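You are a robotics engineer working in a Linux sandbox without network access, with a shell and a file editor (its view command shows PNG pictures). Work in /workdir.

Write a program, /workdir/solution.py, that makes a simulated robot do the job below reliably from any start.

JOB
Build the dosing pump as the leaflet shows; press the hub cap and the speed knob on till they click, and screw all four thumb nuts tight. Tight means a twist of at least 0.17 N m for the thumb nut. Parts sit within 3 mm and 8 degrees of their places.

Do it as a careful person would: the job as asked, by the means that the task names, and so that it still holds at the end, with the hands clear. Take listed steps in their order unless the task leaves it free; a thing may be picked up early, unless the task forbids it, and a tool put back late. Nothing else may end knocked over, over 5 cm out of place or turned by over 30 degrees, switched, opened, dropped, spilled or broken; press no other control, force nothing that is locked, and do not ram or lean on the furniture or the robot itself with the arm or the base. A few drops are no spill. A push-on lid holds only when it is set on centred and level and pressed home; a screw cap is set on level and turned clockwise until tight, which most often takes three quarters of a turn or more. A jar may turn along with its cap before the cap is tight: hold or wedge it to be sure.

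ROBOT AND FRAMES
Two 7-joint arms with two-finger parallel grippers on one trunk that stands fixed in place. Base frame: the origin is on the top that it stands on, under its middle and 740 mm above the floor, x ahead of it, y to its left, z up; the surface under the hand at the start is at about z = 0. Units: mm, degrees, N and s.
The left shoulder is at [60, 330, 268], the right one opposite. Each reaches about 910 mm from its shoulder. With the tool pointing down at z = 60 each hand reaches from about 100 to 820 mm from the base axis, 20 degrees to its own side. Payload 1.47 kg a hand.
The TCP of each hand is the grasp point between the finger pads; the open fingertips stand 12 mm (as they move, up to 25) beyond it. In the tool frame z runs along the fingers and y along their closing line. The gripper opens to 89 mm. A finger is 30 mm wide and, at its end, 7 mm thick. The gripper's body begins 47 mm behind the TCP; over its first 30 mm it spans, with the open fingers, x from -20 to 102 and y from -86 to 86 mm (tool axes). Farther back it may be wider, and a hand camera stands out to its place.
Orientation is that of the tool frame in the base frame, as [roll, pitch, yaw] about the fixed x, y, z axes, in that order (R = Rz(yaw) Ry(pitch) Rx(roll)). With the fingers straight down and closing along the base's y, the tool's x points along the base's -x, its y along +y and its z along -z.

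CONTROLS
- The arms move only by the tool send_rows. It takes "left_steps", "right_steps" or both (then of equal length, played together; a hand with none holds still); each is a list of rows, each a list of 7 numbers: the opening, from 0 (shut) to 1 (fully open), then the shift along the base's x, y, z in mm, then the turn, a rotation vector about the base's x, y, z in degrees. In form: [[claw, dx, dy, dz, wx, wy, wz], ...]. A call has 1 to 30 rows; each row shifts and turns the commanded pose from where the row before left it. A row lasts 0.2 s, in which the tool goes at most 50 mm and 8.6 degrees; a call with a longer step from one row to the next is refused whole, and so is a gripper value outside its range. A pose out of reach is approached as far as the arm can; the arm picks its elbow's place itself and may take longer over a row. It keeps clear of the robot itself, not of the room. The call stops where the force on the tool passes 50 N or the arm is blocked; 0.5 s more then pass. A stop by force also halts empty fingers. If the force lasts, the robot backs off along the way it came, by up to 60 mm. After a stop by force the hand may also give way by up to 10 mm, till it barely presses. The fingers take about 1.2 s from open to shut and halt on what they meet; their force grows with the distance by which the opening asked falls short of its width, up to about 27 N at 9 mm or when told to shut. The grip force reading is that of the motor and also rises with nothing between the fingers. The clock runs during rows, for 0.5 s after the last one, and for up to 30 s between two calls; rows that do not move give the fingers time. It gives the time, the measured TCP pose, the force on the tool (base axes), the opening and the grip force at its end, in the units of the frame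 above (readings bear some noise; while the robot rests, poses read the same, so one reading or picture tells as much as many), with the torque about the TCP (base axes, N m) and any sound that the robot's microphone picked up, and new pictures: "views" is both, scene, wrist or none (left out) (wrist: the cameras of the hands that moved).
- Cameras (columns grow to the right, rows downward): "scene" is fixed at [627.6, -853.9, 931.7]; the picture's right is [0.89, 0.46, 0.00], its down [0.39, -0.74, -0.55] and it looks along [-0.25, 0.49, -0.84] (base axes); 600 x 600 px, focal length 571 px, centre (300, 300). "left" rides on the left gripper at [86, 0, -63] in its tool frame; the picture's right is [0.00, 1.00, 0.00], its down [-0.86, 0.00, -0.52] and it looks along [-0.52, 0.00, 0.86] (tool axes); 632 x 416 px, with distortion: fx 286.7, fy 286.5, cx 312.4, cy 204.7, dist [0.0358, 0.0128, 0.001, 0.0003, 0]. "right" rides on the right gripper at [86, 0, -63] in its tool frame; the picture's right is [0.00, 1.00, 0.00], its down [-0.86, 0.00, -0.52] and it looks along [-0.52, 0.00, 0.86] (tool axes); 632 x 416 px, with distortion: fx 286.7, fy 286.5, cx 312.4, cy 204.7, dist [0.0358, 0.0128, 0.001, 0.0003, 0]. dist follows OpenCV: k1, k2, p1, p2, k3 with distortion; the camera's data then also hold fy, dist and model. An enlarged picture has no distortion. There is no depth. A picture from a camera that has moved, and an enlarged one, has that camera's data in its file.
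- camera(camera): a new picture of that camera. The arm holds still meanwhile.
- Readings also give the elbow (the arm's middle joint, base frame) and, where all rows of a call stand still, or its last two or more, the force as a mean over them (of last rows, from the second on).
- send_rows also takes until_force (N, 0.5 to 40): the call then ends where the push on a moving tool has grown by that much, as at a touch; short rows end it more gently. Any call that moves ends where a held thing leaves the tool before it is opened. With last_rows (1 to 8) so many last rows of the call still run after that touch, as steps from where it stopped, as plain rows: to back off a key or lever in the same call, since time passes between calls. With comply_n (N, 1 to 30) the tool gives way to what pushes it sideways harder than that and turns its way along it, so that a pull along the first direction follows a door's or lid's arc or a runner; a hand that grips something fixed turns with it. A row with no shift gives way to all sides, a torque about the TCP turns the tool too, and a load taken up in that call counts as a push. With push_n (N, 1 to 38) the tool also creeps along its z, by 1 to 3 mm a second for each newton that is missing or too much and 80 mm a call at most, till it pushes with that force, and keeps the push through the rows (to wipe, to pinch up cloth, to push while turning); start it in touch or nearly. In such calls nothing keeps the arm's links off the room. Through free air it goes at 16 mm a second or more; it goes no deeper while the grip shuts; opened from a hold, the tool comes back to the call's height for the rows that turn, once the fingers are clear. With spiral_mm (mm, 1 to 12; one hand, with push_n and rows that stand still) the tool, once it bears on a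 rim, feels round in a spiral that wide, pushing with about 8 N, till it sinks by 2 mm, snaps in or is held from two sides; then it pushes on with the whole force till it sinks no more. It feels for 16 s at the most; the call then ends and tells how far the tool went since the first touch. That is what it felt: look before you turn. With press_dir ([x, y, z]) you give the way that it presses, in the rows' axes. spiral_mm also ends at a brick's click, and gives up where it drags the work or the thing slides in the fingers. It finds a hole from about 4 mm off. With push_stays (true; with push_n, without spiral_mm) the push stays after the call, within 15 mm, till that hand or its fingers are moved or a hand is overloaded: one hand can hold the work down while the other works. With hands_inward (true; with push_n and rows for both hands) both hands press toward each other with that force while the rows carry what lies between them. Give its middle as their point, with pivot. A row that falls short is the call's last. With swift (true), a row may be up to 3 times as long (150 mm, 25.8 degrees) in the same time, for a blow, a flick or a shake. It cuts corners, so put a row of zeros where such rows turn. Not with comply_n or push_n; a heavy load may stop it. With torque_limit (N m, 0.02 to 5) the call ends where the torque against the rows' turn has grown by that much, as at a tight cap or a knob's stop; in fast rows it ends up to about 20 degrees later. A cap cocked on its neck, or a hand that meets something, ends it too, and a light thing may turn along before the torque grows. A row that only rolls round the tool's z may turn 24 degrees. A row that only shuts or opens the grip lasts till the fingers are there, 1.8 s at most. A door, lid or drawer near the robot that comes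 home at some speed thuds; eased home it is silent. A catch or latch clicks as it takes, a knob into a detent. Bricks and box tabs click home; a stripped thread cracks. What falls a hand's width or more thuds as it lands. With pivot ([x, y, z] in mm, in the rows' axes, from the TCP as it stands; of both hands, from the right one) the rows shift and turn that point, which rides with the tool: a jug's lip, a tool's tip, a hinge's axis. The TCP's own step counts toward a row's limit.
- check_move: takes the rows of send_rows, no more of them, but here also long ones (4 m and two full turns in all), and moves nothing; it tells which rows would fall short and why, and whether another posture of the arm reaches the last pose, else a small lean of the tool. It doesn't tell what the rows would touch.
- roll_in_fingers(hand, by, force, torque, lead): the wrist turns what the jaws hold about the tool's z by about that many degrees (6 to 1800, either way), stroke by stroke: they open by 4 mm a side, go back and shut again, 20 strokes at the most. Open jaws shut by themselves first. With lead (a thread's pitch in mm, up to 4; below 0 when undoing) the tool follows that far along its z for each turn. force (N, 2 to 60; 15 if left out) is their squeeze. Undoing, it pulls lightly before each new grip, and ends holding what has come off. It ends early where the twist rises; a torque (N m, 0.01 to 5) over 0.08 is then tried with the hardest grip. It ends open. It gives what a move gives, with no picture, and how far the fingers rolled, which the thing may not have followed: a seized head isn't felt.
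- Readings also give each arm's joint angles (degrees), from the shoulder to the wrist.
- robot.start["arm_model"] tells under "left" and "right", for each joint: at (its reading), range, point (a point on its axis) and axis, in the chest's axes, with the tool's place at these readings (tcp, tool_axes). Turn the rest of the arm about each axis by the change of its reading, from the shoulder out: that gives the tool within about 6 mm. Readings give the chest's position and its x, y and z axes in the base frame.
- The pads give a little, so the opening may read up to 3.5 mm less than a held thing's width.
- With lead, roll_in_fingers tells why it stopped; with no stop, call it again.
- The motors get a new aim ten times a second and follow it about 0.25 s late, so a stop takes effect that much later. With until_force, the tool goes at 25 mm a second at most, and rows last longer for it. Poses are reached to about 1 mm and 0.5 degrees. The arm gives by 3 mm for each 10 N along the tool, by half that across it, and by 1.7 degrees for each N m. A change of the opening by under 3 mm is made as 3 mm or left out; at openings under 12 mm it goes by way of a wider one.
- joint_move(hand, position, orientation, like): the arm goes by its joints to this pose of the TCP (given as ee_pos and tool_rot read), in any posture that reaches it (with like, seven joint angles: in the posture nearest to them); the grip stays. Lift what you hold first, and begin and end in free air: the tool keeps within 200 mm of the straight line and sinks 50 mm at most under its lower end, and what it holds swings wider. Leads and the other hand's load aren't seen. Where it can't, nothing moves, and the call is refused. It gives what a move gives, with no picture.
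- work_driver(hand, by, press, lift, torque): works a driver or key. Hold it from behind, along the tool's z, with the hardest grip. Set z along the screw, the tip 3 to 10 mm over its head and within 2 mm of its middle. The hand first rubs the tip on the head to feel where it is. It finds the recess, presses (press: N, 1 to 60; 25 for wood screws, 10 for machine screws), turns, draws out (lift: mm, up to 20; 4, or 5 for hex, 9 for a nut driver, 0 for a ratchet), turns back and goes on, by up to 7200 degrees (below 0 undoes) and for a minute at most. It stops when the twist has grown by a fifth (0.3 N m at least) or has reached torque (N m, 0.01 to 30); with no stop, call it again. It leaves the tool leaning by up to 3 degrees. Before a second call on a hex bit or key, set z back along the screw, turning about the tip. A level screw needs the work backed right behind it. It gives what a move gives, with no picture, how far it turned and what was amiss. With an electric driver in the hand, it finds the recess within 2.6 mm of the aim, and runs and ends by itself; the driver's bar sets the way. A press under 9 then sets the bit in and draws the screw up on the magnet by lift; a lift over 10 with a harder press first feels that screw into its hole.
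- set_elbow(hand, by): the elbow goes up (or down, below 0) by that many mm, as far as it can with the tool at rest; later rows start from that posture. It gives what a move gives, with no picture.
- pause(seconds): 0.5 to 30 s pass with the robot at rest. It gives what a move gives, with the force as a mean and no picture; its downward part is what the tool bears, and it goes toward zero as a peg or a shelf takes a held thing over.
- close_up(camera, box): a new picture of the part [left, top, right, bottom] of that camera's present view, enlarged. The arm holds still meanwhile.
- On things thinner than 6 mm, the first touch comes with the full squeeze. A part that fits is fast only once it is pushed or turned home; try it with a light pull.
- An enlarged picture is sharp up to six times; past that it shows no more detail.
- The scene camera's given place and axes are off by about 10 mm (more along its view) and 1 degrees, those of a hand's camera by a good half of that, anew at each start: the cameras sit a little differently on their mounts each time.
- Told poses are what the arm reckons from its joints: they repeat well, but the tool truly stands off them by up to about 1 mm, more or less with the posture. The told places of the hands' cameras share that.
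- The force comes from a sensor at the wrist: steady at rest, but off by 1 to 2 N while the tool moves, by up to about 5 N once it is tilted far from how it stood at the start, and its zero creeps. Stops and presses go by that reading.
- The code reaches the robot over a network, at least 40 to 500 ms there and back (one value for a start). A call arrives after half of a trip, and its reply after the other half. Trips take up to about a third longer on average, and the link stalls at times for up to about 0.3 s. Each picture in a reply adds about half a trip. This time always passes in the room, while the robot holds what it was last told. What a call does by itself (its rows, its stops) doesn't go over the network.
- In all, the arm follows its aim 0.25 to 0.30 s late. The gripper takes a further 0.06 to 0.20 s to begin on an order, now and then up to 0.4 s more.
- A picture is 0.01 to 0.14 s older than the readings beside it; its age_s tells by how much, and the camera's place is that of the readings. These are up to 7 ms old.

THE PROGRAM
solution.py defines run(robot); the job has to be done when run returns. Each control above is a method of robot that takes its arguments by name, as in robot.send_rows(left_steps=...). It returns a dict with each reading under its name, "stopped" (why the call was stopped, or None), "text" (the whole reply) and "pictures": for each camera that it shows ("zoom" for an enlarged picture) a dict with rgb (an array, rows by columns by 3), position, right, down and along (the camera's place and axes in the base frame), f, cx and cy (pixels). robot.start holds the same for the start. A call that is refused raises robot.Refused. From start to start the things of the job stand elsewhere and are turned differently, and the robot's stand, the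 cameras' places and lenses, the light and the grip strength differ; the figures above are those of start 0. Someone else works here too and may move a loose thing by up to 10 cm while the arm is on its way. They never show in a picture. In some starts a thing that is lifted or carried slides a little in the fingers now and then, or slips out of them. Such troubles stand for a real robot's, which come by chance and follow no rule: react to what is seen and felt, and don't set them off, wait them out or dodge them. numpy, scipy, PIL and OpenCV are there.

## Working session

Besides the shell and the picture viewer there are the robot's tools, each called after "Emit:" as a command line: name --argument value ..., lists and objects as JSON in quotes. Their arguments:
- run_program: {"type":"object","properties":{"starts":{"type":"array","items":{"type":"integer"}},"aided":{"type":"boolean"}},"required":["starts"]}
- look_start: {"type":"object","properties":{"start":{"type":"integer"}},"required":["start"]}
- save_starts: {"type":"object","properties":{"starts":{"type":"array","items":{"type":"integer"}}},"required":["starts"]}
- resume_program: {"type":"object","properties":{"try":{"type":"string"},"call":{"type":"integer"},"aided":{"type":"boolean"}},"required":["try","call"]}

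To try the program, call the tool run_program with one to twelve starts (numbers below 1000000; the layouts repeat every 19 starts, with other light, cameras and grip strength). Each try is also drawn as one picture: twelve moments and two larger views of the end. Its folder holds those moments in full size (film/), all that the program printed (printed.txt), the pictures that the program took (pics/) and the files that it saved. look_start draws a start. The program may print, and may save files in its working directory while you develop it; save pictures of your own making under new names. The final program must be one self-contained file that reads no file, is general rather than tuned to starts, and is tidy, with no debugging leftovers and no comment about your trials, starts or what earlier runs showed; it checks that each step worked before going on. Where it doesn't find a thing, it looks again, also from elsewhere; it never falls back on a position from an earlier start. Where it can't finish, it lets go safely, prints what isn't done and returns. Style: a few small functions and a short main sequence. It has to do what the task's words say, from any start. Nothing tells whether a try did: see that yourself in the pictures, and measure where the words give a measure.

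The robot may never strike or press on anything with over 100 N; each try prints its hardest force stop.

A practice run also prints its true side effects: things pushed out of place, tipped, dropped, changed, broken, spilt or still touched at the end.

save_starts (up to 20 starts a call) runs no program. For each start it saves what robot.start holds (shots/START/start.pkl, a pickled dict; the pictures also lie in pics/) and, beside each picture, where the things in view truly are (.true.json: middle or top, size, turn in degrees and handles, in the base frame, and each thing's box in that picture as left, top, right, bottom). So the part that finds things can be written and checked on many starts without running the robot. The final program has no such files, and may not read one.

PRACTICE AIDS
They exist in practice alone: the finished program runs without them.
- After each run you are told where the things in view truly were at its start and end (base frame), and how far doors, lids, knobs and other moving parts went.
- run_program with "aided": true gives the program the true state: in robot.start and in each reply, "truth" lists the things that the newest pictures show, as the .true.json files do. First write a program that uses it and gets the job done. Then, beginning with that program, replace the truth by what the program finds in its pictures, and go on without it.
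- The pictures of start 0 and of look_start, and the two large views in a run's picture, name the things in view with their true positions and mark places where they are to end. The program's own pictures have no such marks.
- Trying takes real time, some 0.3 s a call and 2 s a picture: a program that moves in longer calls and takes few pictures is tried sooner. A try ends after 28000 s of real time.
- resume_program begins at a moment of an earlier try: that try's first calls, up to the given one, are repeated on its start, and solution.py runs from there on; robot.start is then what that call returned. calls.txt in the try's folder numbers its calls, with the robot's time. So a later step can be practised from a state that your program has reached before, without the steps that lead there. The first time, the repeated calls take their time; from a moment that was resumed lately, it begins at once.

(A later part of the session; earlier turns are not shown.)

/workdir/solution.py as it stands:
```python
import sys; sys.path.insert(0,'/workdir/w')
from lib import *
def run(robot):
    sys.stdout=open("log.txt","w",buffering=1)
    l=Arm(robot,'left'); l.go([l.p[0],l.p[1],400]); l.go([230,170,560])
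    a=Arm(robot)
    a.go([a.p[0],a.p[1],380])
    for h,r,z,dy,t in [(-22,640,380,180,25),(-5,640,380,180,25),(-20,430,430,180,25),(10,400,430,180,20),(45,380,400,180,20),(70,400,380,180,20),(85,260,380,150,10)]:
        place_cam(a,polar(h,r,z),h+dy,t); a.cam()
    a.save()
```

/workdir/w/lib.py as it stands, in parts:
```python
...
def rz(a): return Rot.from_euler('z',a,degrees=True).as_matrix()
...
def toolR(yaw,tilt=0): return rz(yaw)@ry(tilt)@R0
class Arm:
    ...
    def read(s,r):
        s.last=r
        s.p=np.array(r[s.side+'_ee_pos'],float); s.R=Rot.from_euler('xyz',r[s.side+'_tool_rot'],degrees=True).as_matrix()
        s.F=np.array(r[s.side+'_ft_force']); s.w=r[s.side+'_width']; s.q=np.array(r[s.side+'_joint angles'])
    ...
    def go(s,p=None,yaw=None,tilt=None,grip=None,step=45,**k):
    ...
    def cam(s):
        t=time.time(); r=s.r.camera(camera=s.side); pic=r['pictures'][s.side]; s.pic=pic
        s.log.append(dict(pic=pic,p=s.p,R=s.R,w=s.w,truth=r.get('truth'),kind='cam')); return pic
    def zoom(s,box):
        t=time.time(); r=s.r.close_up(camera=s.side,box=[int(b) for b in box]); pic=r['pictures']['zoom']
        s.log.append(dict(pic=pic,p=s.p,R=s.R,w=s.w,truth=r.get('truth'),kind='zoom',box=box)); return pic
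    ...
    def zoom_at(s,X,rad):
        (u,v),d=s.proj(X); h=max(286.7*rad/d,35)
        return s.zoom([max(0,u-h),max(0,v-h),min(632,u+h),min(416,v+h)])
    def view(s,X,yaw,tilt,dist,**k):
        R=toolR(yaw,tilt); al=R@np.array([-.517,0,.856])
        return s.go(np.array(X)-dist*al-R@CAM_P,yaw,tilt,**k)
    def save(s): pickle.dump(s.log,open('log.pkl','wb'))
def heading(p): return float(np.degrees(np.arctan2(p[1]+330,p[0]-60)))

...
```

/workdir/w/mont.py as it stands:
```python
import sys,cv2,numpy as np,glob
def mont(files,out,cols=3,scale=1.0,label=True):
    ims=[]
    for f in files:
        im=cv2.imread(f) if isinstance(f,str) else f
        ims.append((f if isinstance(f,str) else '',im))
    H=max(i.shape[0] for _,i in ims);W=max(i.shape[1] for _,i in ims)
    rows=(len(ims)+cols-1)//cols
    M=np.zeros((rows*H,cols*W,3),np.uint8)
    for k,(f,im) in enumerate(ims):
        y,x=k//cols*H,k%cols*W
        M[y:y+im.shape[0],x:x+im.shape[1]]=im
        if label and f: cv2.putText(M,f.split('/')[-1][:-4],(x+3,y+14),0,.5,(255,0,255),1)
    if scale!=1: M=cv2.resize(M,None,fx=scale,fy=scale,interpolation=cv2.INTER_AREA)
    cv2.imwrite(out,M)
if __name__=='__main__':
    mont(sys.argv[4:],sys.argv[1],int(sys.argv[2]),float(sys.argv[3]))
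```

```bash
cd /workdir; for d in runs/005*; do echo $d $(stat -c %y $d/solution.py | cut -c12-19) $(stat -c %y $d/log.pkl | cut -c12-19); done
```

```text
runs/005_start0 06:12:19 06:12:35
runs/005_start1 06:12:05 06:12:19
runs/005_start10 06:12:33 06:12:47
runs/005_start12 06:12:18 06:12:34
runs/005_start13 06:12:32 06:12:46
runs/005_start2 06:12:03 06:12:17
runs/005_start3 06:12:03 06:12:17
runs/005_start5 06:12:20 06:12:34
runs/005_start6 06:12:02 06:12:17
runs/005_start7 06:12:19 06:12:36
runs/005_start8 06:12:34 06:12:48
runs/005_start9 06:12:32 06:12:47
```

```bash
cd /workdir; cat > w/merge.py <<'E'
import pickle,glob,json,numpy as np
L={}
for d in glob.glob('runs/00[456]_start*'):
    s=int(d.split('start')[1]); seen={}
    lists=[e['truth'] for e in pickle.load(open(d+'/log.pkl','rb'))]+[json.load(open(f'shots/{s}/pics/000_{c}.true.json'))['things'] for c in ['scene','left','right']]
    for tl in lists:
        for t in tl:
            if not any(k[0]==t['name'] and np.linalg.norm(np.subtract(k[1],t['centre']))<3 for k in seen): seen[(t['name'],tuple(t['centre']))]=t
    L[s]=list(seen.values())
pickle.dump(L,open('w/layouts.pkl','wb'))
for s in sorted(L):
    lf=[(t['centre'],t['yaw']) for t in L[s] if 'leaf' in t['name']]
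    print(s,len(L[s]),'nuts',sum(t['name']=='thumb nut' for t in L[s]),lf,[(t['name'],t['centre'],t['yaw'],t['tilt']) for t in L[s] if t['tilt']], set(t['name'] for t in L[s])-set(t['name'] for t in L[0]))
import cv2
col={'roller':(0,220,255),'thumb nut':(0,130,200),'hub cap':(0,160,0),'speed knob':(0,0,0),'inlet fitting':(255,100,0),'outlet fitting':(0,0,255),'pump motor':(150,50,0),'track housing':(150,150,150),'pump cover':(200,200,100)}
im=np.full((760,1200,3),255,np.uint8)
def P(x,y): return (int((x-y)/2**.5+120),int(450-(x+y)/2**.5))
for s in L:
    for t in L[s]:
        c=col.get(t['name'],(200,0,200)); x,y,_=t['centre']
        if t['size'][0]>90:
            a=np.radians(t['yaw']); pts=[P(x+i*t['size'][0]/2*np.cos(a)-j*t['size'][1]/2*np.sin(a),y+i*t['size'][0]/2*np.sin(a)+j*t['size'][1]/2*np.cos(a)) for i,j in [(1,1),(1,-1),(-1,-1),(-1,1)]]
            cv2.polylines(im,[np.array(pts)],True,c,1)
        else: cv2.circle(im,P(x,y),4,c,-1 if not t['tilt'] else 1)
for c,r in [((60,-330),63),((0,0),50),((60,330),63),((60,-330),820),((60,-330),100)]: cv2.circle(im,P(*c),r,(0,0,0),1)
cv2.imwrite('w/m1.png',im)
E
python3 w/merge.py
```

```text
0 17 nuts 1 [] [] set()
1 19 nuts 3 [] [('roller', [367.0, -73.0, 9.0], 132.0, 90), ('hub cap', [79.0, -163.0, 7.0], 176.0, 180)] set()
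2 17 nuts 1 [] [] set()
3 16 nuts 0 [] [] set()
4 17 nuts 1 [] [] set()
5 16 nuts 0 [] [('roller', [276.0, -255.0, 9.0], -143.0, 90)] set()
6 17 nuts 1 [] [] set()
7 17 nuts 1 [] [] set()
8 16 nuts 0 [] [] set()
9 16 nuts 0 [] [('outlet fitting', [782.0, -479.0, 9.0], -63.0, 90)] set()
10 17 nuts 1 [] [('roller', [147.0, -258.0, 9.0], -53.0, 90)] set()
11 18 nuts 2 [] [('outlet fitting', [563.0, -669.0, 11.0], -116.0, 96)] set()
12 17 nuts 1 [] [('inlet fitting', [771.0, -519.0, 9.0], -130.0, 90), ('roller', [79.0, -9.0, 9.0], 45.0, 90)] set()
13 19 nuts 3 [] [] set()
14 22 nuts 4 [([487.0, -70.0, 133.0], -44.0)] [] {'cover parts board', 'dosing pump leaflet'}
15 20 nuts 4 [] [('inlet fitting', [764.0, -588.0, 9.0], -97.0, 90)] set()
16 16 nuts 0 [] [('outlet fitting', [787.0, -570.0, 9.0], -125.0, 90)] set()
17 16 nuts 0 [] [] set()
18 17 nuts 1 [] [('roller', [290.0, -94.0, 9.0], 124.0, 90), ('hub cap', [34.0, -217.0, 7.0], -177.0, 180)] set()
```

View /workdir/w/m1.png

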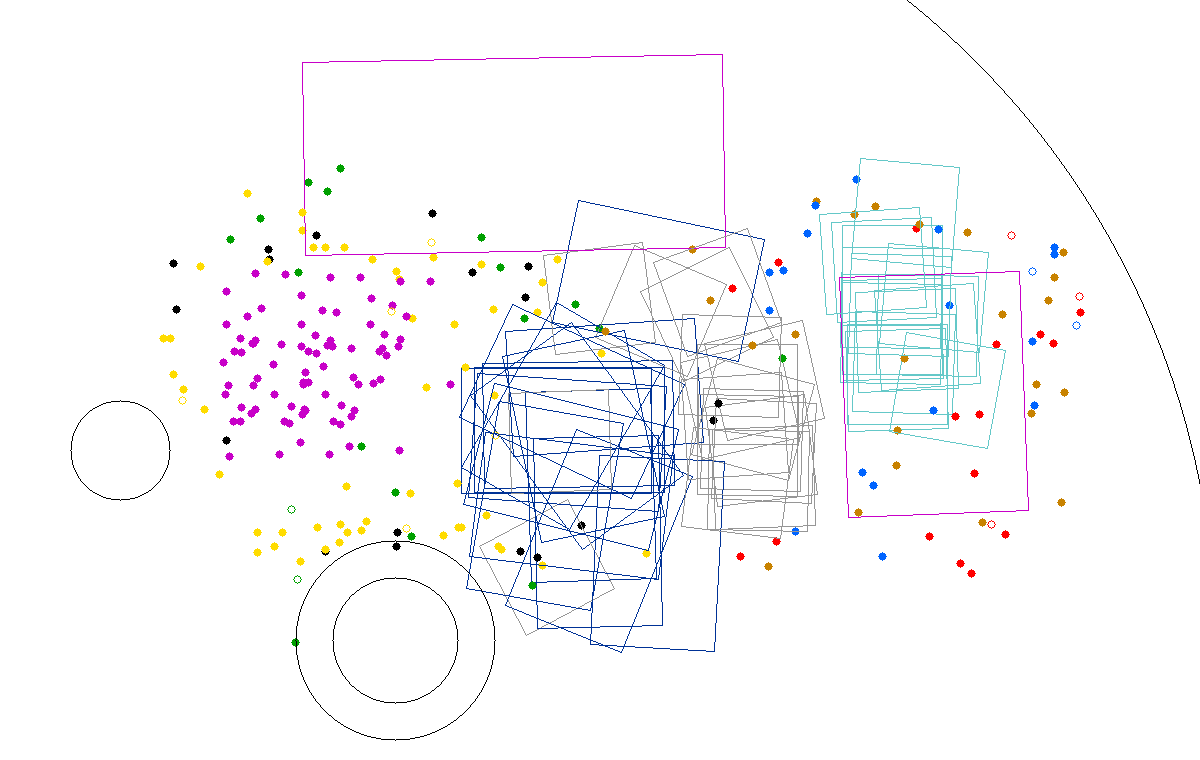

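```bash
cd /workdir; cat > w/geo.py <<'E'
import numpy as np, cv2
def axes(pic): return np.array([pic['right'],pic['down'],pic['along']],float)
def project(pic,X):
    c=(np.atleast_2d(X)-pic['position'])@axes(pic).T; x=c[:,:2]/c[:,2:]
    if 'dist' in pic:
        k1,k2,p1,p2,_=pic['dist']; r2=(x**2).sum(1,keepdims=True); x=x*(1+k1*r2+k2*r2*r2)
    return x*pic['f']+[pic['cx'],pic['cy']]
def back(pic,uv,z):
    x=(np.atleast_2d(uv)-[pic['cx'],pic['cy']])/pic['f']
    if 'dist' in pic:
        k1,k2=pic['dist'][:2]; x0=x
        for _ in range(6): r2=(x**2).sum(1,keepdims=True); x=x0/(1+k1*r2+k2*r2*r2)
    d=np.c_[x,np.ones(len(x))]@axes(pic)
    return pic['position']+d*((z-pic['position'][2])/d[:,2:])
E
cat > w/nuts.py <<'E'
import sys; sys.path.insert(0,'w')
import pickle,glob,numpy as np,cv2
from geo import *; from mont import mont
rows=[]
for s in range(19):
    d=glob.glob(f'runs/00[456]_start{s}')[0]; log=pickle.load(open(d+'/log.pkl','rb'))
    found=[]
    for e in log[:3]:
        pic=e['pic']; hsv=cv2.cvtColor(pic['rgb'],cv2.COLOR_RGB2HSV)
        m=((hsv[...,0]>12)&(hsv[...,0]<30)&(hsv[...,1]>150)&(hsv[...,2]>50)).astype(np.uint8)
        n,lab,st,ce=cv2.connectedComponentsWithStats(m)
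        for i in range(1,n):
            if st[i,4]<110: continue
            X=back(pic,ce[i],12)[0]; u,v=(X[0]+X[1])/2**.5,(X[0]-X[1])/2**.5
            if v<450 or (u>215 and v<640) or any(np.linalg.norm(X-f[0])<20 for f in found): continue
            x,y=ce[i].astype(int); c=cv2.getRectSubPix(pic['rgb'],(48,48),(float(x),float(y)))
            found.append((X,cv2.resize(c,None,fx=3,fy=3,interpolation=cv2.INTER_CUBIC)[...,::-1].copy()))
    print(s,[tuple(int(a) for a in f[0][:2]) for f in found])
    ims=[f[1] for f in found][:5]
    while len(ims)<5: ims.append(np.zeros((144,144,3),np.uint8))
    r=np.hstack(ims); cv2.putText(r,str(s),(3,20),0,.7,(255,0,255),2); rows.append(r)
mont(rows,'w/m1.png',2)
E
python3 w/nuts.py
```

```text
0 [(784, -538), (719, -300), (377, -472), (538, -595), (403, -272)]
1 [(708, -578), (758, -441), (373, -536), (480, -563)]
2 [(730, -407), (644, -605), (413, -505), (423, -256)]
3 [(828, -497), (720, -602), (479, -515), (519, -309)]
4 [(691, -595), (499, -424), (550, -336), (507, -636)]
5 [(729, -571), (410, -454), (510, -575), (350, -392)]
6 [(727, -606), (552, -666), (588, -372), (442, -289)]
7 [(786, -546), (725, -603), (682, -317), (534, -658)]
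8 [(788, -543), (747, -592), (458, -622)]
9 [(613, -617), (551, -591), (442, -232), (689, -232), (485, -601)]
10 [(767, -548), (559, -675), (528, -346), (422, -231)]
11 [(764, -430), (636, -697), (686, -353), (540, -554)]
12 [(618, -485), (425, -564), (376, -511), (551, -336)]
13 [(808, -525), (671, -616), (548, -261), (446, -261)]
14 [(706, -628), (720, -527), (558, -394), (521, -311)]
15 [(629, -697), (722, -409), (703, -366), (523, -377)]
16 [(618, -617), (551, -667), (485, -318), (459, -588)]
17 [(717, -622), (566, -390), (374, -527), (578, -320)]
18 [(738, -474), (574, -639), (672, -337), (556, -537)]
```

View /workdir/w/m1.png

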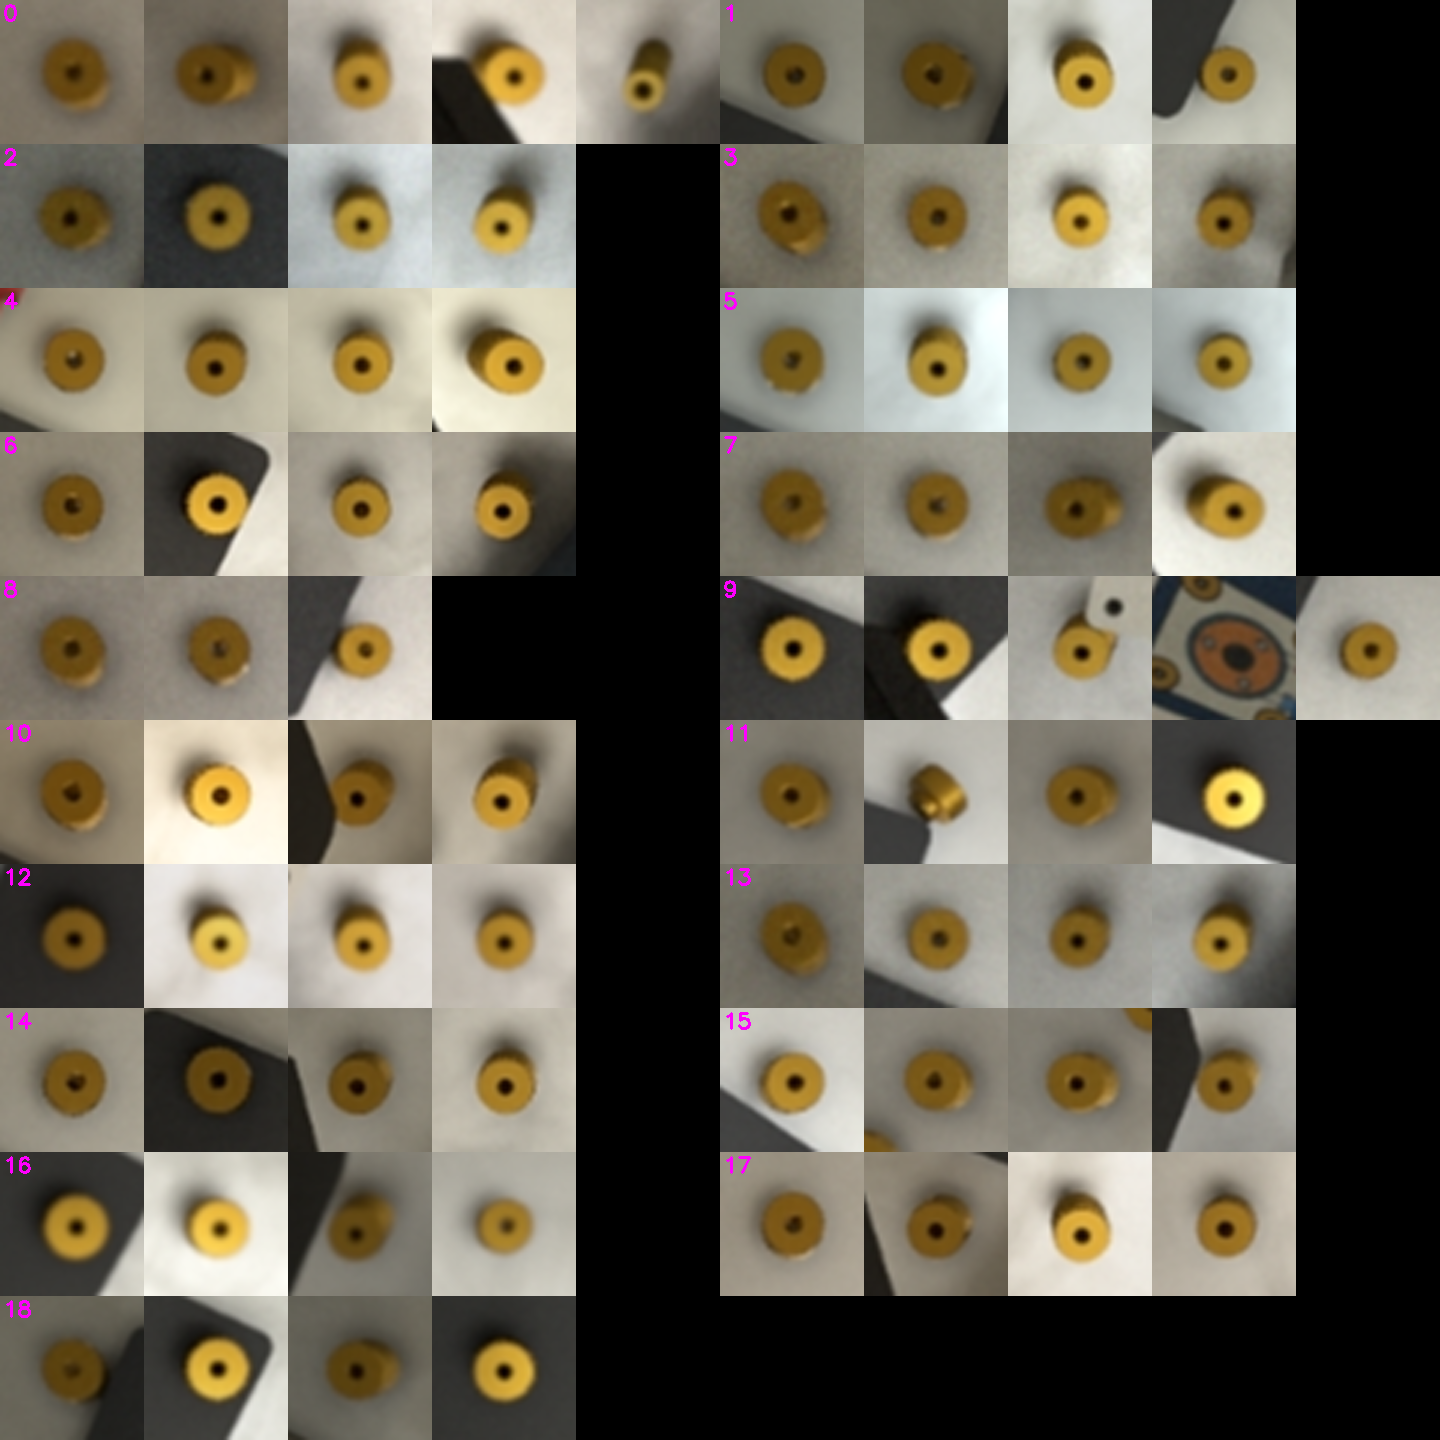

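```bash
cd /workdir; cat > solution.py <<'E'
import sys; sys.path.insert(0,'/workdir/w')
from lib import *
import os
def run(robot):
    sys.stdout=open("log.txt","w",buffering=1)
    s=int(os.getcwd().split('start')[1])%19
    L=pickle.load(open('/workdir/w/layouts.pkl','rb'))[s]
    l=Arm(robot,'left'); l.go([l.p[0],l.p[1],400]); l.go([230,170,560])
    a=Arm(robot)
    a.go([a.p[0],a.p[1],380])
    m=[t for t in L if t['name']=='pump motor'][0]; M=np.array(m['centre']); M[2]=60; Rm=rz(m['yaw'])
    h=heading(M)
    a.go(M+[0,0,200],h+60)
    for y in (60,120,180,240,300):
        a.go(M+[0,0,200],h+y); print(robot.pause(seconds=0.5)['right_ee_pos']); a.cam(); a.zoom([0,0,632,416]); a.zoom_at(M+Rm@[65,0,0],35); a.zoom_at(M+Rm@[-30,0,50],70)
    for y,t,d in ((240,31,200),(180,31,300),(120,31,200),(180,-15,260)):
        a.view(M+Rm@[-10,0,20],h+y,t,d); a.cam();  a.zoom_at(M+Rm@[65,0,0],35); a.zoom_at(M+Rm@[-30,0,50],70)
    a.go(M+[0,0,200],h+180,0)
    for k in range(4): a.go(M+[0,0,200]+[0.5,0.5,0.5])
    for g in (0.5,0.2,0.0):
        a.go(grip=g); a.cam(); a.zoom([212,230,412,360])
    a.go(grip=1)
    todo=[np.array(t['centre']) for t in L if t['tilt'] and np.hypot(t['centre'][0],t['centre'][1])>120]
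    if s==11: todo.append(np.array([636,-697,12.]))
    for X in todo:
        h=heading(X)
        a.go([a.p[0],a.p[1],230]); a.go([X[0],X[1],230],h+180,0)
        for y,t in ((180,31),(180,0),(120,0)):
            a.view(X,h+y,t,230); a.zoom_at(X,25)
    a.save()
E
```

```text
(no output)
```

Emit:
run_program --starts '[11,12,18]'

```text
start 11: the program ran to its end; ended at 75 s after 81 calls; force stops 0; side effects: none; picture: runs/007_start11/film.png
truly, at the start (base frame, mm): pump motor middle [332.0, -304.0, 69.0], turned -45.0 degrees; thrust washer middle [269.0, -105.0, 22.0], turned -44.0 degrees; drive disc middle [164.0, -6.0, 25.0], turned -44.0 degrees; roller pin middle [116.0, -56.0, 22.0], turned -44.0 degrees; roller pin middle [152.0, -91.0, 22.0], turned -44.0 degrees; roller middle [114.0, 43.0, 10.0], turned 38.0 degrees; roller pin middle [188.0, -125.0, 22.0], turned -44.0 degrees; keeper disc middle [219.0, -57.0, 24.0], turned -44.0 degrees; track housing middle [505.0, -407.0, 28.0], turned -32.0 degrees; inlet fitting middle [420.0, -535.0, 15.0], turned -149.0 degrees; outlet fitting middle [563.0, -669.0, 11.0], turned -116.0 degrees; pump cover middle [651.0, -491.0, 30.0], turned -41.0 degrees; hub cap middle [425.0, -253.0, 7.0], turned 74.0 degrees; speed knob middle [273.0, -380.0, 9.0], turned 74.0 degrees; thumb nut middle [686.0, -353.0, 8.0], turned -112.0 degrees; thumb nut middle [538.0, -560.0, 20.0], turned 9.0 degrees
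truly, at the end (base frame, mm): pump motor middle [332.0, -304.0, 69.0], turned -45.0 degrees; thrust washer middle [269.0, -105.0, 22.0], turned -44.0 degrees; drive disc middle [164.0, -6.0, 25.0], turned -44.0 degrees; roller pin middle [116.0, -56.0, 22.0], turned -44.0 degrees; roller middle [103.0, -209.0, 10.0], turned -121.0 degrees; roller pin middle [152.0, -91.0, 22.0], turned -44.0 degrees; roller middle [114.0, 43.0, 10.0], turned 38.0 degrees; roller pin middle [188.0, -125.0, 22.0], turned -44.0 degrees; roller middle [199.0, -340.0, 10.0], turned 144.0 degrees; keeper disc middle [219.0, -57.0, 24.0], turned -44.0 degrees; track housing middle [505.0, -407.0, 28.0], turned -32.0 degrees; inlet fitting middle [420.0, -535.0, 15.0], turned -149.0 degrees; outlet fitting middle [563.0, -669.0, 11.0], turned -116.0 degrees; pump cover middle [651.0, -491.0, 30.0], turned -41.0 degrees; hub cap middle [425.0, -253.0, 7.0], turned 74.0 degrees; speed knob middle [273.0, -380.0, 9.0], turned 74.0 degrees

start 12: the program ran to its end; ended at 78 s after 73 calls; force stops 0; side effects: none; picture: runs/007_start12/film.png
truly, at the start (base frame, mm): pump motor middle [280.0, -359.0, 69.0], turned 128.0 degrees; thrust washer middle [270.0, -124.0, 22.0], turned -46.0 degrees; drive disc middle [170.0, -19.0, 25.0], turned -46.0 degrees; roller pin middle [119.0, -67.0, 22.0], turned -46.0 degrees; roller middle [110.0, 48.0, 10.0], turned 27.0 degrees; roller pin middle [154.0, -104.0, 22.0], turned -46.0 degrees; roller pin middle [188.0, -140.0, 22.0], turned -46.0 degrees; roller middle [49.0, -206.0, 10.0], turned -110.0 degrees; keeper disc middle [221.0, -73.0, 24.0], turned -46.0 degrees; track housing middle [447.0, -441.0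, 28.0], turned -46.0 degrees; inlet fitting middle [771.0, -519.0, 9.0], turned -130.0 degrees; outlet fitting middle [511.0, -634.0, 15.0], turned 105.0 degrees; pump cover middle [668.0, -413.0, 30.0], turned -42.0 degrees; hub cap middle [533.0, -404.0, 7.0], turned 174.0 degrees; speed knob middle [418.0, -159.0, 9.0], turned 172.0 degrees; thumb nut middle [620.0, -490.0, 20.0], turned -46.0 degrees
truly, at the end (base frame, mm): pump motor middle [280.0, -359.0, 69.0], turned 128.0 degrees; thrust washer middle [270.0, -124.0, 22.0], turned -46.0 degrees; drive disc middle [170.0, -19.0, 25.0], turned -46.0 degrees; roller pin middle [119.0, -67.0, 22.0], turned -46.0 degrees; roller middle [110.0, 48.0, 10.0], turned 27.0 degrees; roller pin middle [154.0, -104.0, 22.0], turned -46.0 degrees; roller pin middle [188.0, -140.0, 22.0], turned -46.0 degrees; roller middle [49.0, -206.0, 10.0], turned -110.0 degrees; keeper disc middle [221.0, -73.0, 24.0], turned -46.0 degrees; track housing middle [447.0, -441.0, 28.0], turned -46.0 degrees; inlet fitting middle [771.0, -519.0, 9.0], turned -130.0 degrees; outlet fitting middle [511.0, -634.0, 15.0], turned 105.0 degrees; pump cover middle [668.0, -413.0, 30.0], turned -42.0 degrees; hub cap middle [533.0, -404.0, 7.0], turned 174.0 degrees; speed knob middle [418.0, -159.0, 9.0], turned 172.0 degrees; thumb nut middle [620.0, -490.0, 20.0], turned -46.0 degrees

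start 18: the program ran to its end; ended at 70 s after 81 calls; force stops 0; side effects: none; picture: runs/007_start18/film.png
truly, at the start (base frame, mm): pump motor middle [337.0, -289.0, 69.0], turned 15.0 degrees; thrust washer middle [226.0, -132.0, 22.0], turned -44.0 degrees; drive disc middle [122.0, -31.0, 25.0], turned -44.0 degrees; roller pin middle [73.0, -82.0, 22.0], turned -44.0 degrees; roller middle [358.0, -86.0, 10.0], turned 58.0 degrees; roller pin middle [109.0, -116.0, 22.0], turned -44.0 degrees; roller middle [217.0, -380.0, 10.0], turned -58.0 degrees; roller pin middle [145.0, -151.0, 22.0], turned -44.0 degrees; roller middle [290.0, -94.0, 9.0], turned 124.0 degrees; keeper disc middle [176.0, -83.0, 24.0], turned -44.0 degrees; track housing middle [413.0, -460.0, 28.0], turned -52.0 degrees; inlet fitting middle [678.0, -615.0, 15.0], turned 173.0 degrees; outlet fitting middle [514.0, -674.0, 15.0], turned -110.0 degrees; pump cover middle [628.0, -463.0, 30.0], turned -46.0 degrees; speed knob middle [291.0, 13.0, 9.0], turned -109.0 degrees; thumb nut middle [563.0, -536.0, 20.0], turned -155.0 degrees
truly, at the end (base frame, mm): pump motor middle [337.0, -289.0, 69.0], turned 15.0 degrees; thrust washer middle [226.0, -132.0, 22.0], turned -44.0 degrees; drive disc middle [122.0, -31.0, 25.0], turned -44.0 degrees; roller pin middle [73.0, -82.0, 22.0], turned -44.0 degrees; roller middle [358.0, -86.0, 10.0], turned 58.0 degrees; roller pin middle [109.0, -116.0, 22.0], turned -44.0 degrees; roller middle [217.0, -380.0, 10.0], turned -58.0 degrees; roller pin middle [145.0, -151.0, 22.0], turned -44.0 degrees; roller middle [290.0, -94.0, 9.0], turned 124.0 degrees; keeper disc middle [176.0, -83.0, 24.0],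 turned -44.0 degrees; track housing middle [413.0, -460.0, 28.0], turned -52.0 degrees; inlet fitting middle [678.0, -615.0, 15.0], turned 173.0 degrees; outlet fitting middle [514.0, -674.0, 15.0], turned -110.0 degrees; pump cover middle [628.0, -463.0, 30.0], turned -46.0 degrees; hub cap middle [34.0, -217.0, 7.0], turned -177.0 degrees; speed knob middle [291.0, 13.0, 9.0], turned -109.0 degrees
```

```bash
cd /workdir; sed -n 4,26p runs/007_start11/log.txt | cut -c1-130; python3 - <<'E'
import sys; sys.path.insert(0,'w')
import pickle,numpy as np
from mont import mont
ims=[]
for s,n in ((11,6),(12,3),(18,6)):
    log=pickle.load(open(f'runs/007_start{s}/log.pkl','rb'))
    ims+=[e['pic']['rgb'][:,108:524,::-1] for e in log[-n:]]
    P=[];A=[]
    for e in log:
        p=e['pic']; P.append(e['R'].T@(p['position']-e['p'])); A.append(np.array([p['right'],p['down'],p['along']])@e['R'])
    print(np.round(np.median(P,0),2),np.round(np.std(P,0),2),np.round(np.mean(A,0),5).tolist())
    print([(e['pic']['f'],e['pic']['cx'],e['pic']['cy'],e['pic']['rgb'].shape,e.get('box')) for e in log[:3]])
ims+=[log[i]['pic']['rgb'][:,108:524,::-1] for i in (33,35,37)]
mont(ims,'w/m1.png',6,.75)
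E
```

```text
go [ 332. -304.  260.] 65.46021259214835 0 n 9 err [1.2 0.6 0.4] [-0.4 -0.1  0. ] F [ 0.2 -0.3  0.1] w 88.8 q [-32.9 -48.1  29.  1
go [ 332. -304.  260.] 65.46021259214835 0 n 1 err [ 0.4 -0.2  0.3] [ 0.1  0.3 -0.1] F [ 0.2 -0.2  0.1] w 88.8 q [-33.  -47.8  28.
[332.3, -304.2, 260.2]
go [ 332. -304.  260.] 125.46021259214835 0 n 9 err [-0.1 -0.1  0. ] [ 0.1  0.2 -0.2] F [ 0.   0.1 -0.2] w 88.8 q [-16.8 -43.2  17
[331.9, -304.1, 260.1]
go [ 332. -304.  260.] 185.46021259214837 0 n 9 err [-0.3 -0.2 -0.2] [0.2 0.1 0.3] F [ 0.   0.1 -0.1] w 88.8 q [ -1.  -41.3   4.9 
[331.7, -304.2, 259.8]
go [ 332. -304.  260.] 245.46021259214837 0 n 8 err [-0.4 -0.4 -0.1] [ 0.1 -0.2 -0.2] F [ 0.2  0.1 -0.1] w 88.8 q [ 13.  -41.7  -6
[331.6, -304.4, 259.8]
go [ 332. -304.  260.] 305.46021259214837 0 n 9 err [-0.3 -0.2  0. ] [-0.2  0.1 -0.1] F [-0.1  0.2 -0.1] w 88.8 q [  28.4  -43.5  
[331.8, -304.1, 260.0]
go [ 308.  -334.1  181.7] 245.46021259214837 31 n 10 err [ 0.4 -0.5  0.3] [ 0.3 -0.4 -0.3] F [ 0.2  0.2 -0.2] w 88.8 q [  5.3 -56.
go [ 284.5 -300.8  281.7] 185.46021259214837 31 n 8 err [-0.   0.5  0.4] [-0.2  0.1 -0.1] F [ 0.4  0.3 -0.4] w 88.8 q [-11.3 -90.9
go [ 301.3 -263.7  181.7] 125.46021259214835 31 n 8 err [-0.9  0.3 -0.1] [-0.  -0.1  0.2] F [ 0.1 -0.3 -0.1] w 88.8 q [-23.9 -89.3
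go [ 412.6 -288.5  221.6] 185.46021259214837 -15 n 11 err [ 0.7 -1.2  0.1] [ 0.2  0.4 -0. ] F [ 0.1 -0.1 -0.3] w 88.8 q [-55.  -16
go [ 332. -304.  260.] 185.46021259214837 0 n 3 err [-0.4  0.6  0. ] [-0.1 -0.3  0.1] F [ 0.5  0.1 -0.1] w 88.8 q [-39.7 -51.7  33
go [ 332.5 -303.5  260.5] 185.46021259214837 0 n 1 err [ 0.  -0.9  0.2] [ 0.3  0.2 -0.4] F [ 0.1  0.  -0.3] w 88.8 q [-40.3 -50.7 
go [ 332.5 -303.5  260.5] 185.46021259214837 0 n 1 err [0.2 0.8 0.3] [-0.1 -0.1  0.1] F [ 0.2 -0.1  0. ] w 88.8 q [-39.9 -51.2  33
go [ 332.5 -303.5  260.5] 185.46021259214837 0 n 1 err [-0.6  0.2 -0.8] [-0.1 -0.1  0.1] F [ 0.3  0.  -0.1] w 88.8 q [-39.8 -51.3 
go [ 332.5 -303.5  260.5] 185.46021259214837 0 n 1 err [ 0.5 -0.6  0.2] [-0.1 -0.1  0. ] F [ 0.4  0.  -0.3] w 88.8 q [-40.  -51.1 
go [ 332.5 -303.5  260.5] 185.46021259214837 0 n 1 err [-0.1  0.9  0.1] [-0.   0.1 -0.3] F [ 0.4  0.  -0.2] w 44.4 q [-39.9 -51.1 
go [ 332.5 -303.5  260.5] 185.46021259214837 0 n 1 err [ 0.1 -0.9  0. ] [-0.   0.1  0.2] F [ 0.3  0.  -0.1] w 17.3 q [-39.8 -50.9 
go [ 332.5 -303.5  260.5] 185.46021259214837 0 n 1 err [0.1 0.7 0.1] [ 0.   0.  -0.3] F [ 0.3  0.  -0.1] w 0.0 q [-39.9 -51.1  33.
[ 8.649e+01  2.000e-02 -6.355e+01] [0.34 0.47 0.29] [[-0.00081, 1.00001, -0.00038], [-0.85613, -0.00089, -0.51677], [-0.51677, -0.00011, 0.85612]]
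[(286.7, 312.4, 204.7, (416, 632, 3), None), (291.9, 313.1, 204.7, (415, 632, 3), [0, 0, 632, 416]), (1537.7, 683.3, 696.5, (415, 632, 3), [np.float64(205.08320289012903), np.float64(74.92230720820181), np.float64(282.90997567721803), np.float64(152.7490799952908)])]
[ 8.605e+01 -2.000e-02 -6.320e+01] [0.29 0.28 0.26] [[-0.00126, 1.00002, -0.00042], [-0.85559, -0.00129, -0.51765], [-0.51764, -0.00026, 0.85561]]
[(286.7, 312.4, 204.7, (416, 632, 3), None), (291.9, 313.1, 204.7, (415, 632, 3), [0, 0, 632, 416]), (1657.6, -61.6, 499.8, (415, 632, 3), [np.float64(342.6683824570211), np.float64(118.90991757099945), np.float64(414.7500801946954), np.float64(190.9916153086738)])]
[ 8.618e+01 -2.000e-02 -6.326e+01] [0.3  0.36 0.21] [[6e-05, 1.0, 0.00056], [-0.85611, 0.00035, -0.5168], [-0.51681, -0.00046, 0.8561]]
[(286.7, 312.4, 204.7, (416, 632, 3), None), (291.9, 313.1, 204.7, (415, 632, 3), [0, 0, 632, 416]), (1699.1, 619.8, 377.4, (415, 632, 3), [np.float64(226.00688632804315), np.float64(141.4940982663591), np.float64(296.00688632804315), np.float64(211.4940982663591)])]
```

View /workdir/w/m1.png

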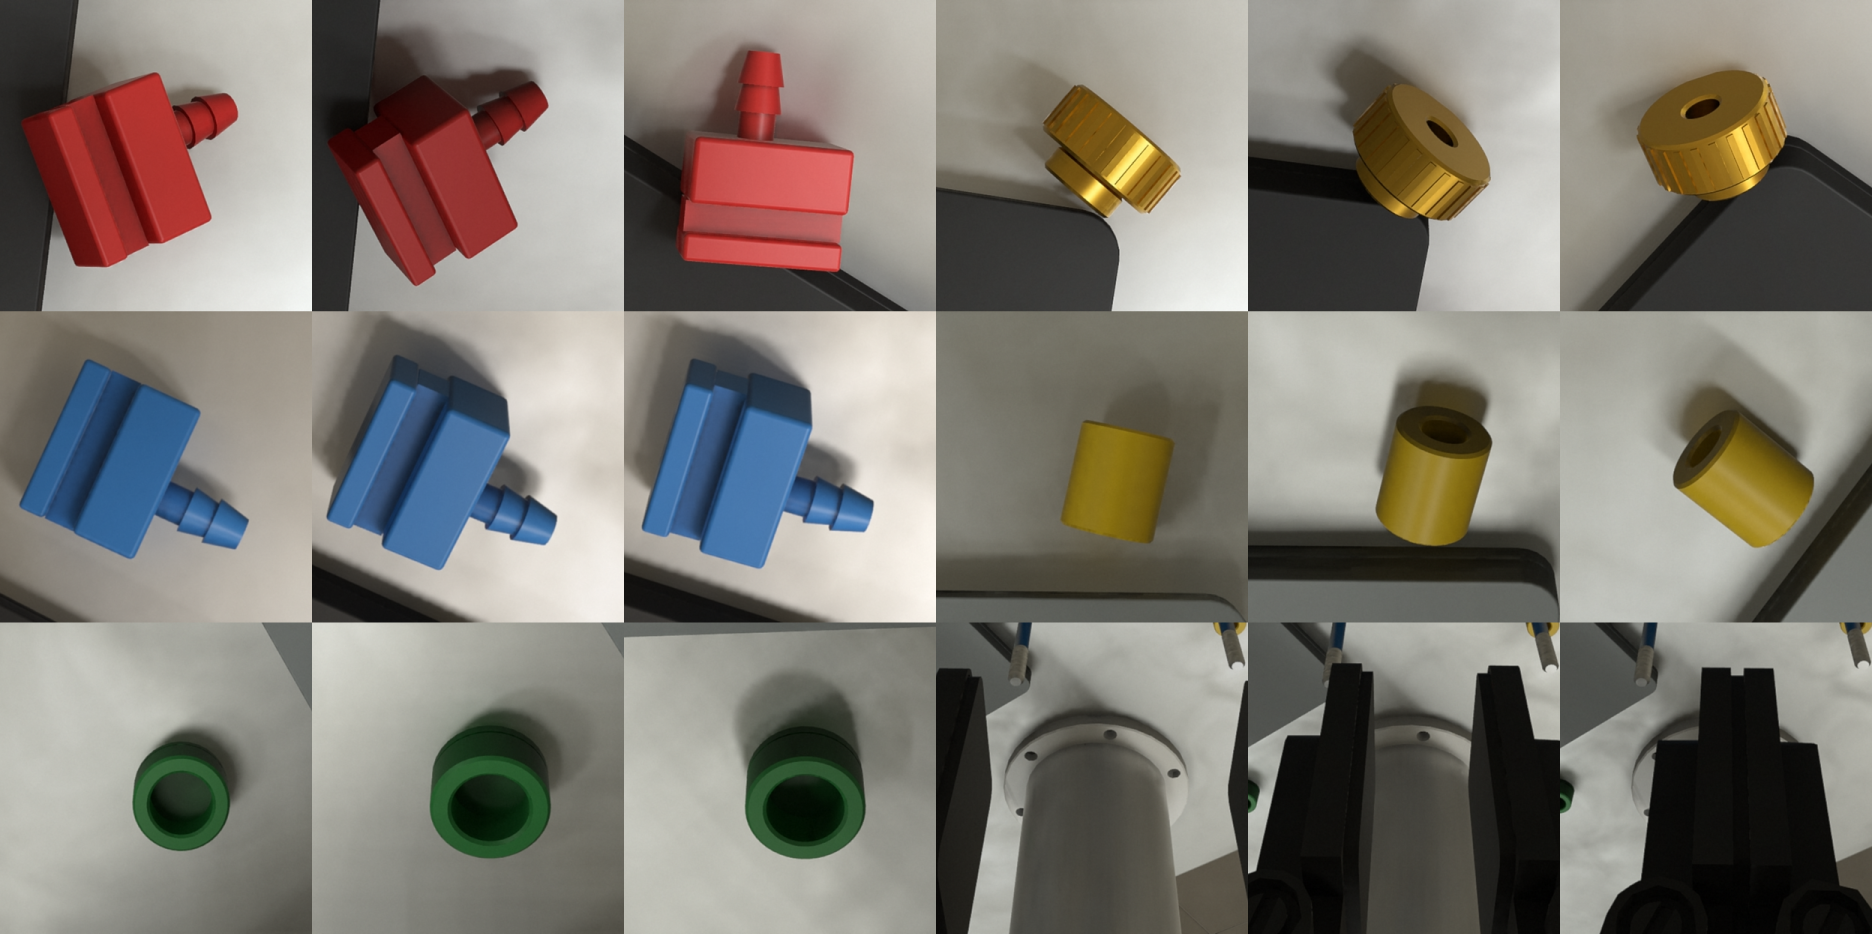

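```bash
cd /workdir; cat > solution.py <<'E'
import sys; sys.path.insert(0,'/workdir/w')
from lib import *
import os
def run(robot):
    sys.stdout=open("log.txt","w",buffering=1)
    a=Arm(robot)
    T=np.array([340.,-330,200]); a.go([a.p[0],a.p[1],300]); a.go(T,180); cmd=T.copy()
    def show(n,r):
        a.read(r); print('%-22s'%n,np.round(a.p-cmd,1),np.round(Rot.from_matrix(a.R@toolR(180).T).as_rotvec(degrees=True),1),a.q,r['time'])
    def camp():
        p=robot.camera(camera='right')['pictures']['right']; A=np.array([p['right'],p['down'],p['along']])
        N=np.array([[0,1,0],[-.856,0,-.517],[-.517,0,.856]]); R=A.T@N
        print('   cam tcp',np.round(p['position']-R@[86.2,0,-63.3]-cmd,2),np.round(Rot.from_matrix(R@toolR(180).T).as_rotvec(degrees=True),2))
    camp()
    for i in range(2): show('pause',robot.pause(seconds=0.5)); camp()
    for i in range(3): show('zero',a.rows([[1,0,0,0,0,0,0]])); camp()
    for d,n in [([0,.5,0],1),([0,.5,0],1),([0,.5,0],1),([0,-.5,0],1),([0,-.5,0],1),([0,-.5,0],1),([.5,0,0],1),([.5,0,0],1),([-.5,0,0],1),([-.5,0,0],1),([0,0,-10],3),([0,0,-2],5),([0,0,-1],5),([0,0,45],1),([0,0,-10],4)]:
        cmd+=np.array(d)*n; show(str(d)+str(n),a.rows([[1,*d,0,0,0]]*n)); camp()
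    show('zero5',a.rows([[1,0,0,0,0,0,0]]*5)); camp()
    for d in ([0,40,0],[0,-40,0],[40,0,0],[-40,0,0]):
        cmd+=np.array(d)*3; show(str(d)+'+zeros',a.rows([[1,*d,0,0,0]]*3+[[1,0,0,0,0,0,0]]*4)); camp()
E
```

```text
(no output)
```

Emit:
run_program --starts '[14]'

```text
start 14: the program ran to its end; ended at 54 s after 53 calls; force stops 0; side effects: none; picture: runs/008_start14/film.png
truly, at the start (base frame, mm): pump motor middle [322.0, -311.0, 69.0], turned -49.0 degrees; thrust washer middle [276.0, -120.0, 22.0], turned -45.0 degrees; drive disc middle [173.0, -18.0, 25.0], turned -45.0 degrees; roller middle [325.0, -148.0, 10.0], turned 71.0 degrees; roller middle [363.0, -165.0, 10.0], turned -81.0 degrees; keeper disc middle [226.0, -71.0, 24.0], turned -45.0 degrees; track housing middle [455.0, -456.0, 28.0], turned -48.0 degrees; inlet fitting middle [639.0, -333.0, 15.0], turned 148.0 degrees; outlet fitting middle [615.0, -567.0, 27.0], turned -135.0 degrees; pump cover middle [634.0, -479.0, 30.0], turned -43.0 degrees; hub cap middle [173.0, -168.0, 19.0], turned -42.0 degrees; thumb nut middle [559.0, -396.0, 8.0], turned -69.0 degrees; thumb nut middle [523.0, -312.0, 8.0], turned -51.0 degrees; thumb nut middle [720.0, -528.0, 20.0], turned -40.0 degrees; thumb nut middle [709.0, -627.0, 8.0], turned 26.0 degrees; dosing pump leaflet middle [487.0, -70.0, 133.0], turned -44.0 degrees
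truly, at the end (base frame, mm): pump motor middle [322.0, -311.0, 69.0], turned -49.0 degrees; thrust washer middle [276.0, -120.0, 22.0], turned -45.0 degrees; drive disc middle [173.0, -18.0, 25.0], turned -45.0 degrees; roller pin middle [124.0, -67.0, 22.0], turned -45.0 degrees; roller middle [88.0, -2.0, 10.0], turned 50.0 degrees; roller pin middle [159.0, -102.0, 22.0], turned -45.0 degrees; roller middle [325.0, -148.0, 10.0], turned 71.0 degrees; roller pin middle [194.0, -138.0, 22.0], turned -45.0 degrees; roller middle [363.0, -165.0, 10.0], turned -81.0 degrees; keeper disc middle [226.0, -71.0, 24.0], turned -45.0 degrees; track housing middle [455.0, -456.0, 28.0], turned -48.0 degrees; inlet fitting middle [639.0, -333.0, 15.0], turned 148.0 degrees; outlet fitting middle [615.0, -567.0, 27.0], turned -135.0 degrees; pump cover middle [634.0, -479.0, 30.0], turned -43.0 degrees; hub cap middle [173.0, -168.0, 19.0], turned -42.0 degrees; speed knob middle [219.0, -371.0, 9.0], turned -55.0 degrees
```

```bash
cd /workdir; tail -n +3 runs/008_start14/log.txt | sed 's/  */ /g' | paste - - | cut -c1-200
```

```text
 cam tcp [ 0.14 -0.26 -0.16] [ 0.35 -0.31 0.09]	pause [-0.2 -0.2 -0.2] [ 0.3 -0.2 0. ] [ -6.7 -37.9 5.8 154.5 4.4 63.2 -4.1] 8.7
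 cam tcp [ 0.24 -0.3 -0.06] [ 0.34 -0.31 0.05]	pause [-0.2 -0.2 -0.2] [ 0.3 -0.2 0. ] [ -6.7 -37.9 5.8 154.5 4.4 63.2 -4.1] 10.5
 cam tcp [ 0.24 -0.3 -0.06] [ 0.34 -0.31 0.05]	zero [-0.2 -0.2 -0.2] [ 0.3 -0.2 0. ] [ -6.7 -37.9 5.8 154.5 4.4 63.2 -4.1] 12.1
 cam tcp [ 0.25 -0.3 -0.06] [ 0.34 -0.31 0.05]	zero [-0.2 -0.2 -0.2] [ 0.3 -0.2 0. ] [ -6.7 -37.9 5.8 154.5 4.4 63.2 -4.1] 13.6
 cam tcp [ 0.25 -0.3 -0.06] [ 0.34 -0.31 0.05]	zero [-0.2 -0.2 -0.2] [ 0.3 -0.2 0. ] [ -6.7 -37.9 5.8 154.5 4.4 63.2 -4.1] 15.1
 cam tcp [ 0.25 -0.3 -0.06] [ 0.34 -0.31 0.05]	[0, 0.5, 0]1 [-0.2 -0.7 -0.2] [ 0.3 -0.2 0. ] [ -6.7 -37.9 5.8 154.5 4.4 63.2 -4.1] 16.7
 cam tcp [ 0.25 -0.8 -0.06] [ 0.34 -0.31 0.05]	[0, 0.5, 0]1 [-0.8 0.1 -0.3] [ 0.3 -0.2 0. ] [ -6.6 -38. 6. 154.6 4.5 63.2 -3.9] 18.2
 cam tcp [-0.27 0.04 -0.25] [ 0.35 -0.3 0.03]	[0, 0.5, 0]1 [-0.8 -0.4 -0.2] [ 0.3 -0.2 0. ] [ -6.6 -38. 6. 154.6 4.5 63.2 -3.9] 19.7
 cam tcp [-0.27 -0.46 -0.25] [ 0.35 -0.3 0.03]	[0, -0.5, 0]1 [-0.8 0.1 -0.2] [ 0.3 -0.2 0. ] [ -6.6 -38. 6. 154.6 4.5 63.2 -3.9] 21.1
 cam tcp [-0.27 0.04 -0.25] [ 0.35 -0.3 0.03]	[0, -0.5, 0]1 [-0.8 0.6 -0.2] [ 0.3 -0.2 0. ] [ -6.6 -38. 6. 154.6 4.5 63.2 -3.9] 22.6
 cam tcp [-0.27 0.54 -0.25] [ 0.35 -0.3 0.04]	[0, -0.5, 0]1 [-1.2 0.2 -0.2] [ 0.4 -0.2 0. ] [ -6.7 -38.1 5.8 154.6 4.4 63.3 -4.1] 24.1
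 cam tcp [-0.77 0.1 -0.04] [ 0.35 -0.3 0.06]	[0.5, 0, 0]1 [-0.9 -0.6 -0.3] [ 0.4 -0.2 0. ] [ -6.7 -37.9 5.8 154.5 4.4 63.1 -4.1] 25.6
 cam tcp [-0.44 -0.4 -0.28] [ 0.34 -0.32 0.05]	[0.5, 0, 0]1 [-1.5 -0.6 -0.2] [ 0.3 -0.2 0. ] [ -6.7 -37.9 5.8 154.5 4.4 63.1 -4.1] 27.1
 cam tcp [-0.95 -0.31 -0.37] [ 0.34 -0.31 0.06]	[-0.5, 0, 0]1 [-1. -0.6 -0.2] [ 0.3 -0.2 0. ] [ -6.7 -37.9 5.8 154.5 4.4 63.1 -4.1] 28.7
 cam tcp [-0.55 -0.31 -0.37] [ 0.34 -0.31 0.06]	[-0.5, 0, 0]1 [-0.5 -0.6 -0.2] [ 0.3 -0.2 0. ] [ -6.7 -37.9 5.8 154.5 4.4 63.1 -4.1] 30.2
 cam tcp [ 0.05 -0.31 -0.37] [ 0.34 -0.31 0.06]	[0, 0, -10]3 [-0.7 0.1 0.5] [ 0.3 -0.1 0. ] [ -6.5 -35.7 6.1 158.2 4.7 57.3 -4.1] 32.2
 cam tcp [-0.27 0.17 0.15] [ 0.33 -0.3 0.06]	[0, 0, -2]5 [-0.8 0. -0.1] [ 0.3 -0.1 0. ] [ -6.5 -34.6 6.3 159.3 4.7 55.1 -4. ] 34.4
 cam tcp [-0.09 0.01 0.18] [ 0.34 -0.28 0.04]	[0, 0, -1]5 [-0.7 0. 0.4] [ 0.3 -0.1 0. ] [ -6.5 -34.1 6.3 159.8 4.8 54.1 -4.1] 36.8
 cam tcp [-0.04 -0.2 0.72] [ 0.32 -0.32 0.04]	[0, 0, 45]1 [-0.8 -0.3 0.2] [ 0.1 -0.2 0. ] [ -6.5 -38.1 5.8 154.6 4.1 63.2 -3.8] 38.3
 cam tcp [-0.23 -0.42 -0.17] [ 0.06 -0.25 0.06]	[0, 0, -10]4 [-0.8 -0.2 0.4] [ 0.1 -0. 0. ] [ -6.3 -34.6 6.2 159.2 4.4 55.2 -3.8] 40.4
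 cam tcp [-0.26 -0.39 0.07] [ 0.09 -0.22 0.06]	zero5 [-0.8 -0.3 0.1] [ 0.1 -0.1 0. ] [ -6.3 -34.6 6.2 159.3 4.4 55.1 -3.8] 42.7
 cam tcp [-0.15 -0.39 0.24] [ 0.09 -0.24 0.06]	[0, 40, 0]+zeros [-0.7 0.5 0.2] [ 0.1 -0.1 0. ] [ 3.1 -29.9 19.9 155. 12.2 54. 13.3] 45.5
 cam tcp [-0.05 0.36 -0.05] [ 0.04 -0.23 0.05]	[0, -40, 0]+zeros [-1.2 -0.2 0. ] [ 0.1 -0.1 0. ] [ -7.1 -34.8 7.1 159.4 5. 55.2 -4.2] 48.1
 cam tcp [-0.55 -0.14 -0.05] [ 0.06 -0.23 0.07]	[40, 0, 0]+zeros [-0.5 0.3 0. ] [ 0.1 -0.1 0.1] [ -8.8 -8.4 8.6 137.9 1.7 50.3 -1.4] 50.8
 cam tcp [ 0.06 0.07 -0.15] [ 0.07 -0.23 0.07]	[-40, 0, 0]+zeros [-0.7 0.4 -0.4] [ 0.1 -0.1 0. ] [ -6.8 -34.6 6.8 159.3 4.8 55.1 -4. ] 53.6
 cam tcp [ 0.05 0.39 -0.34] [ 0.07 -0.23 0.06]	
```

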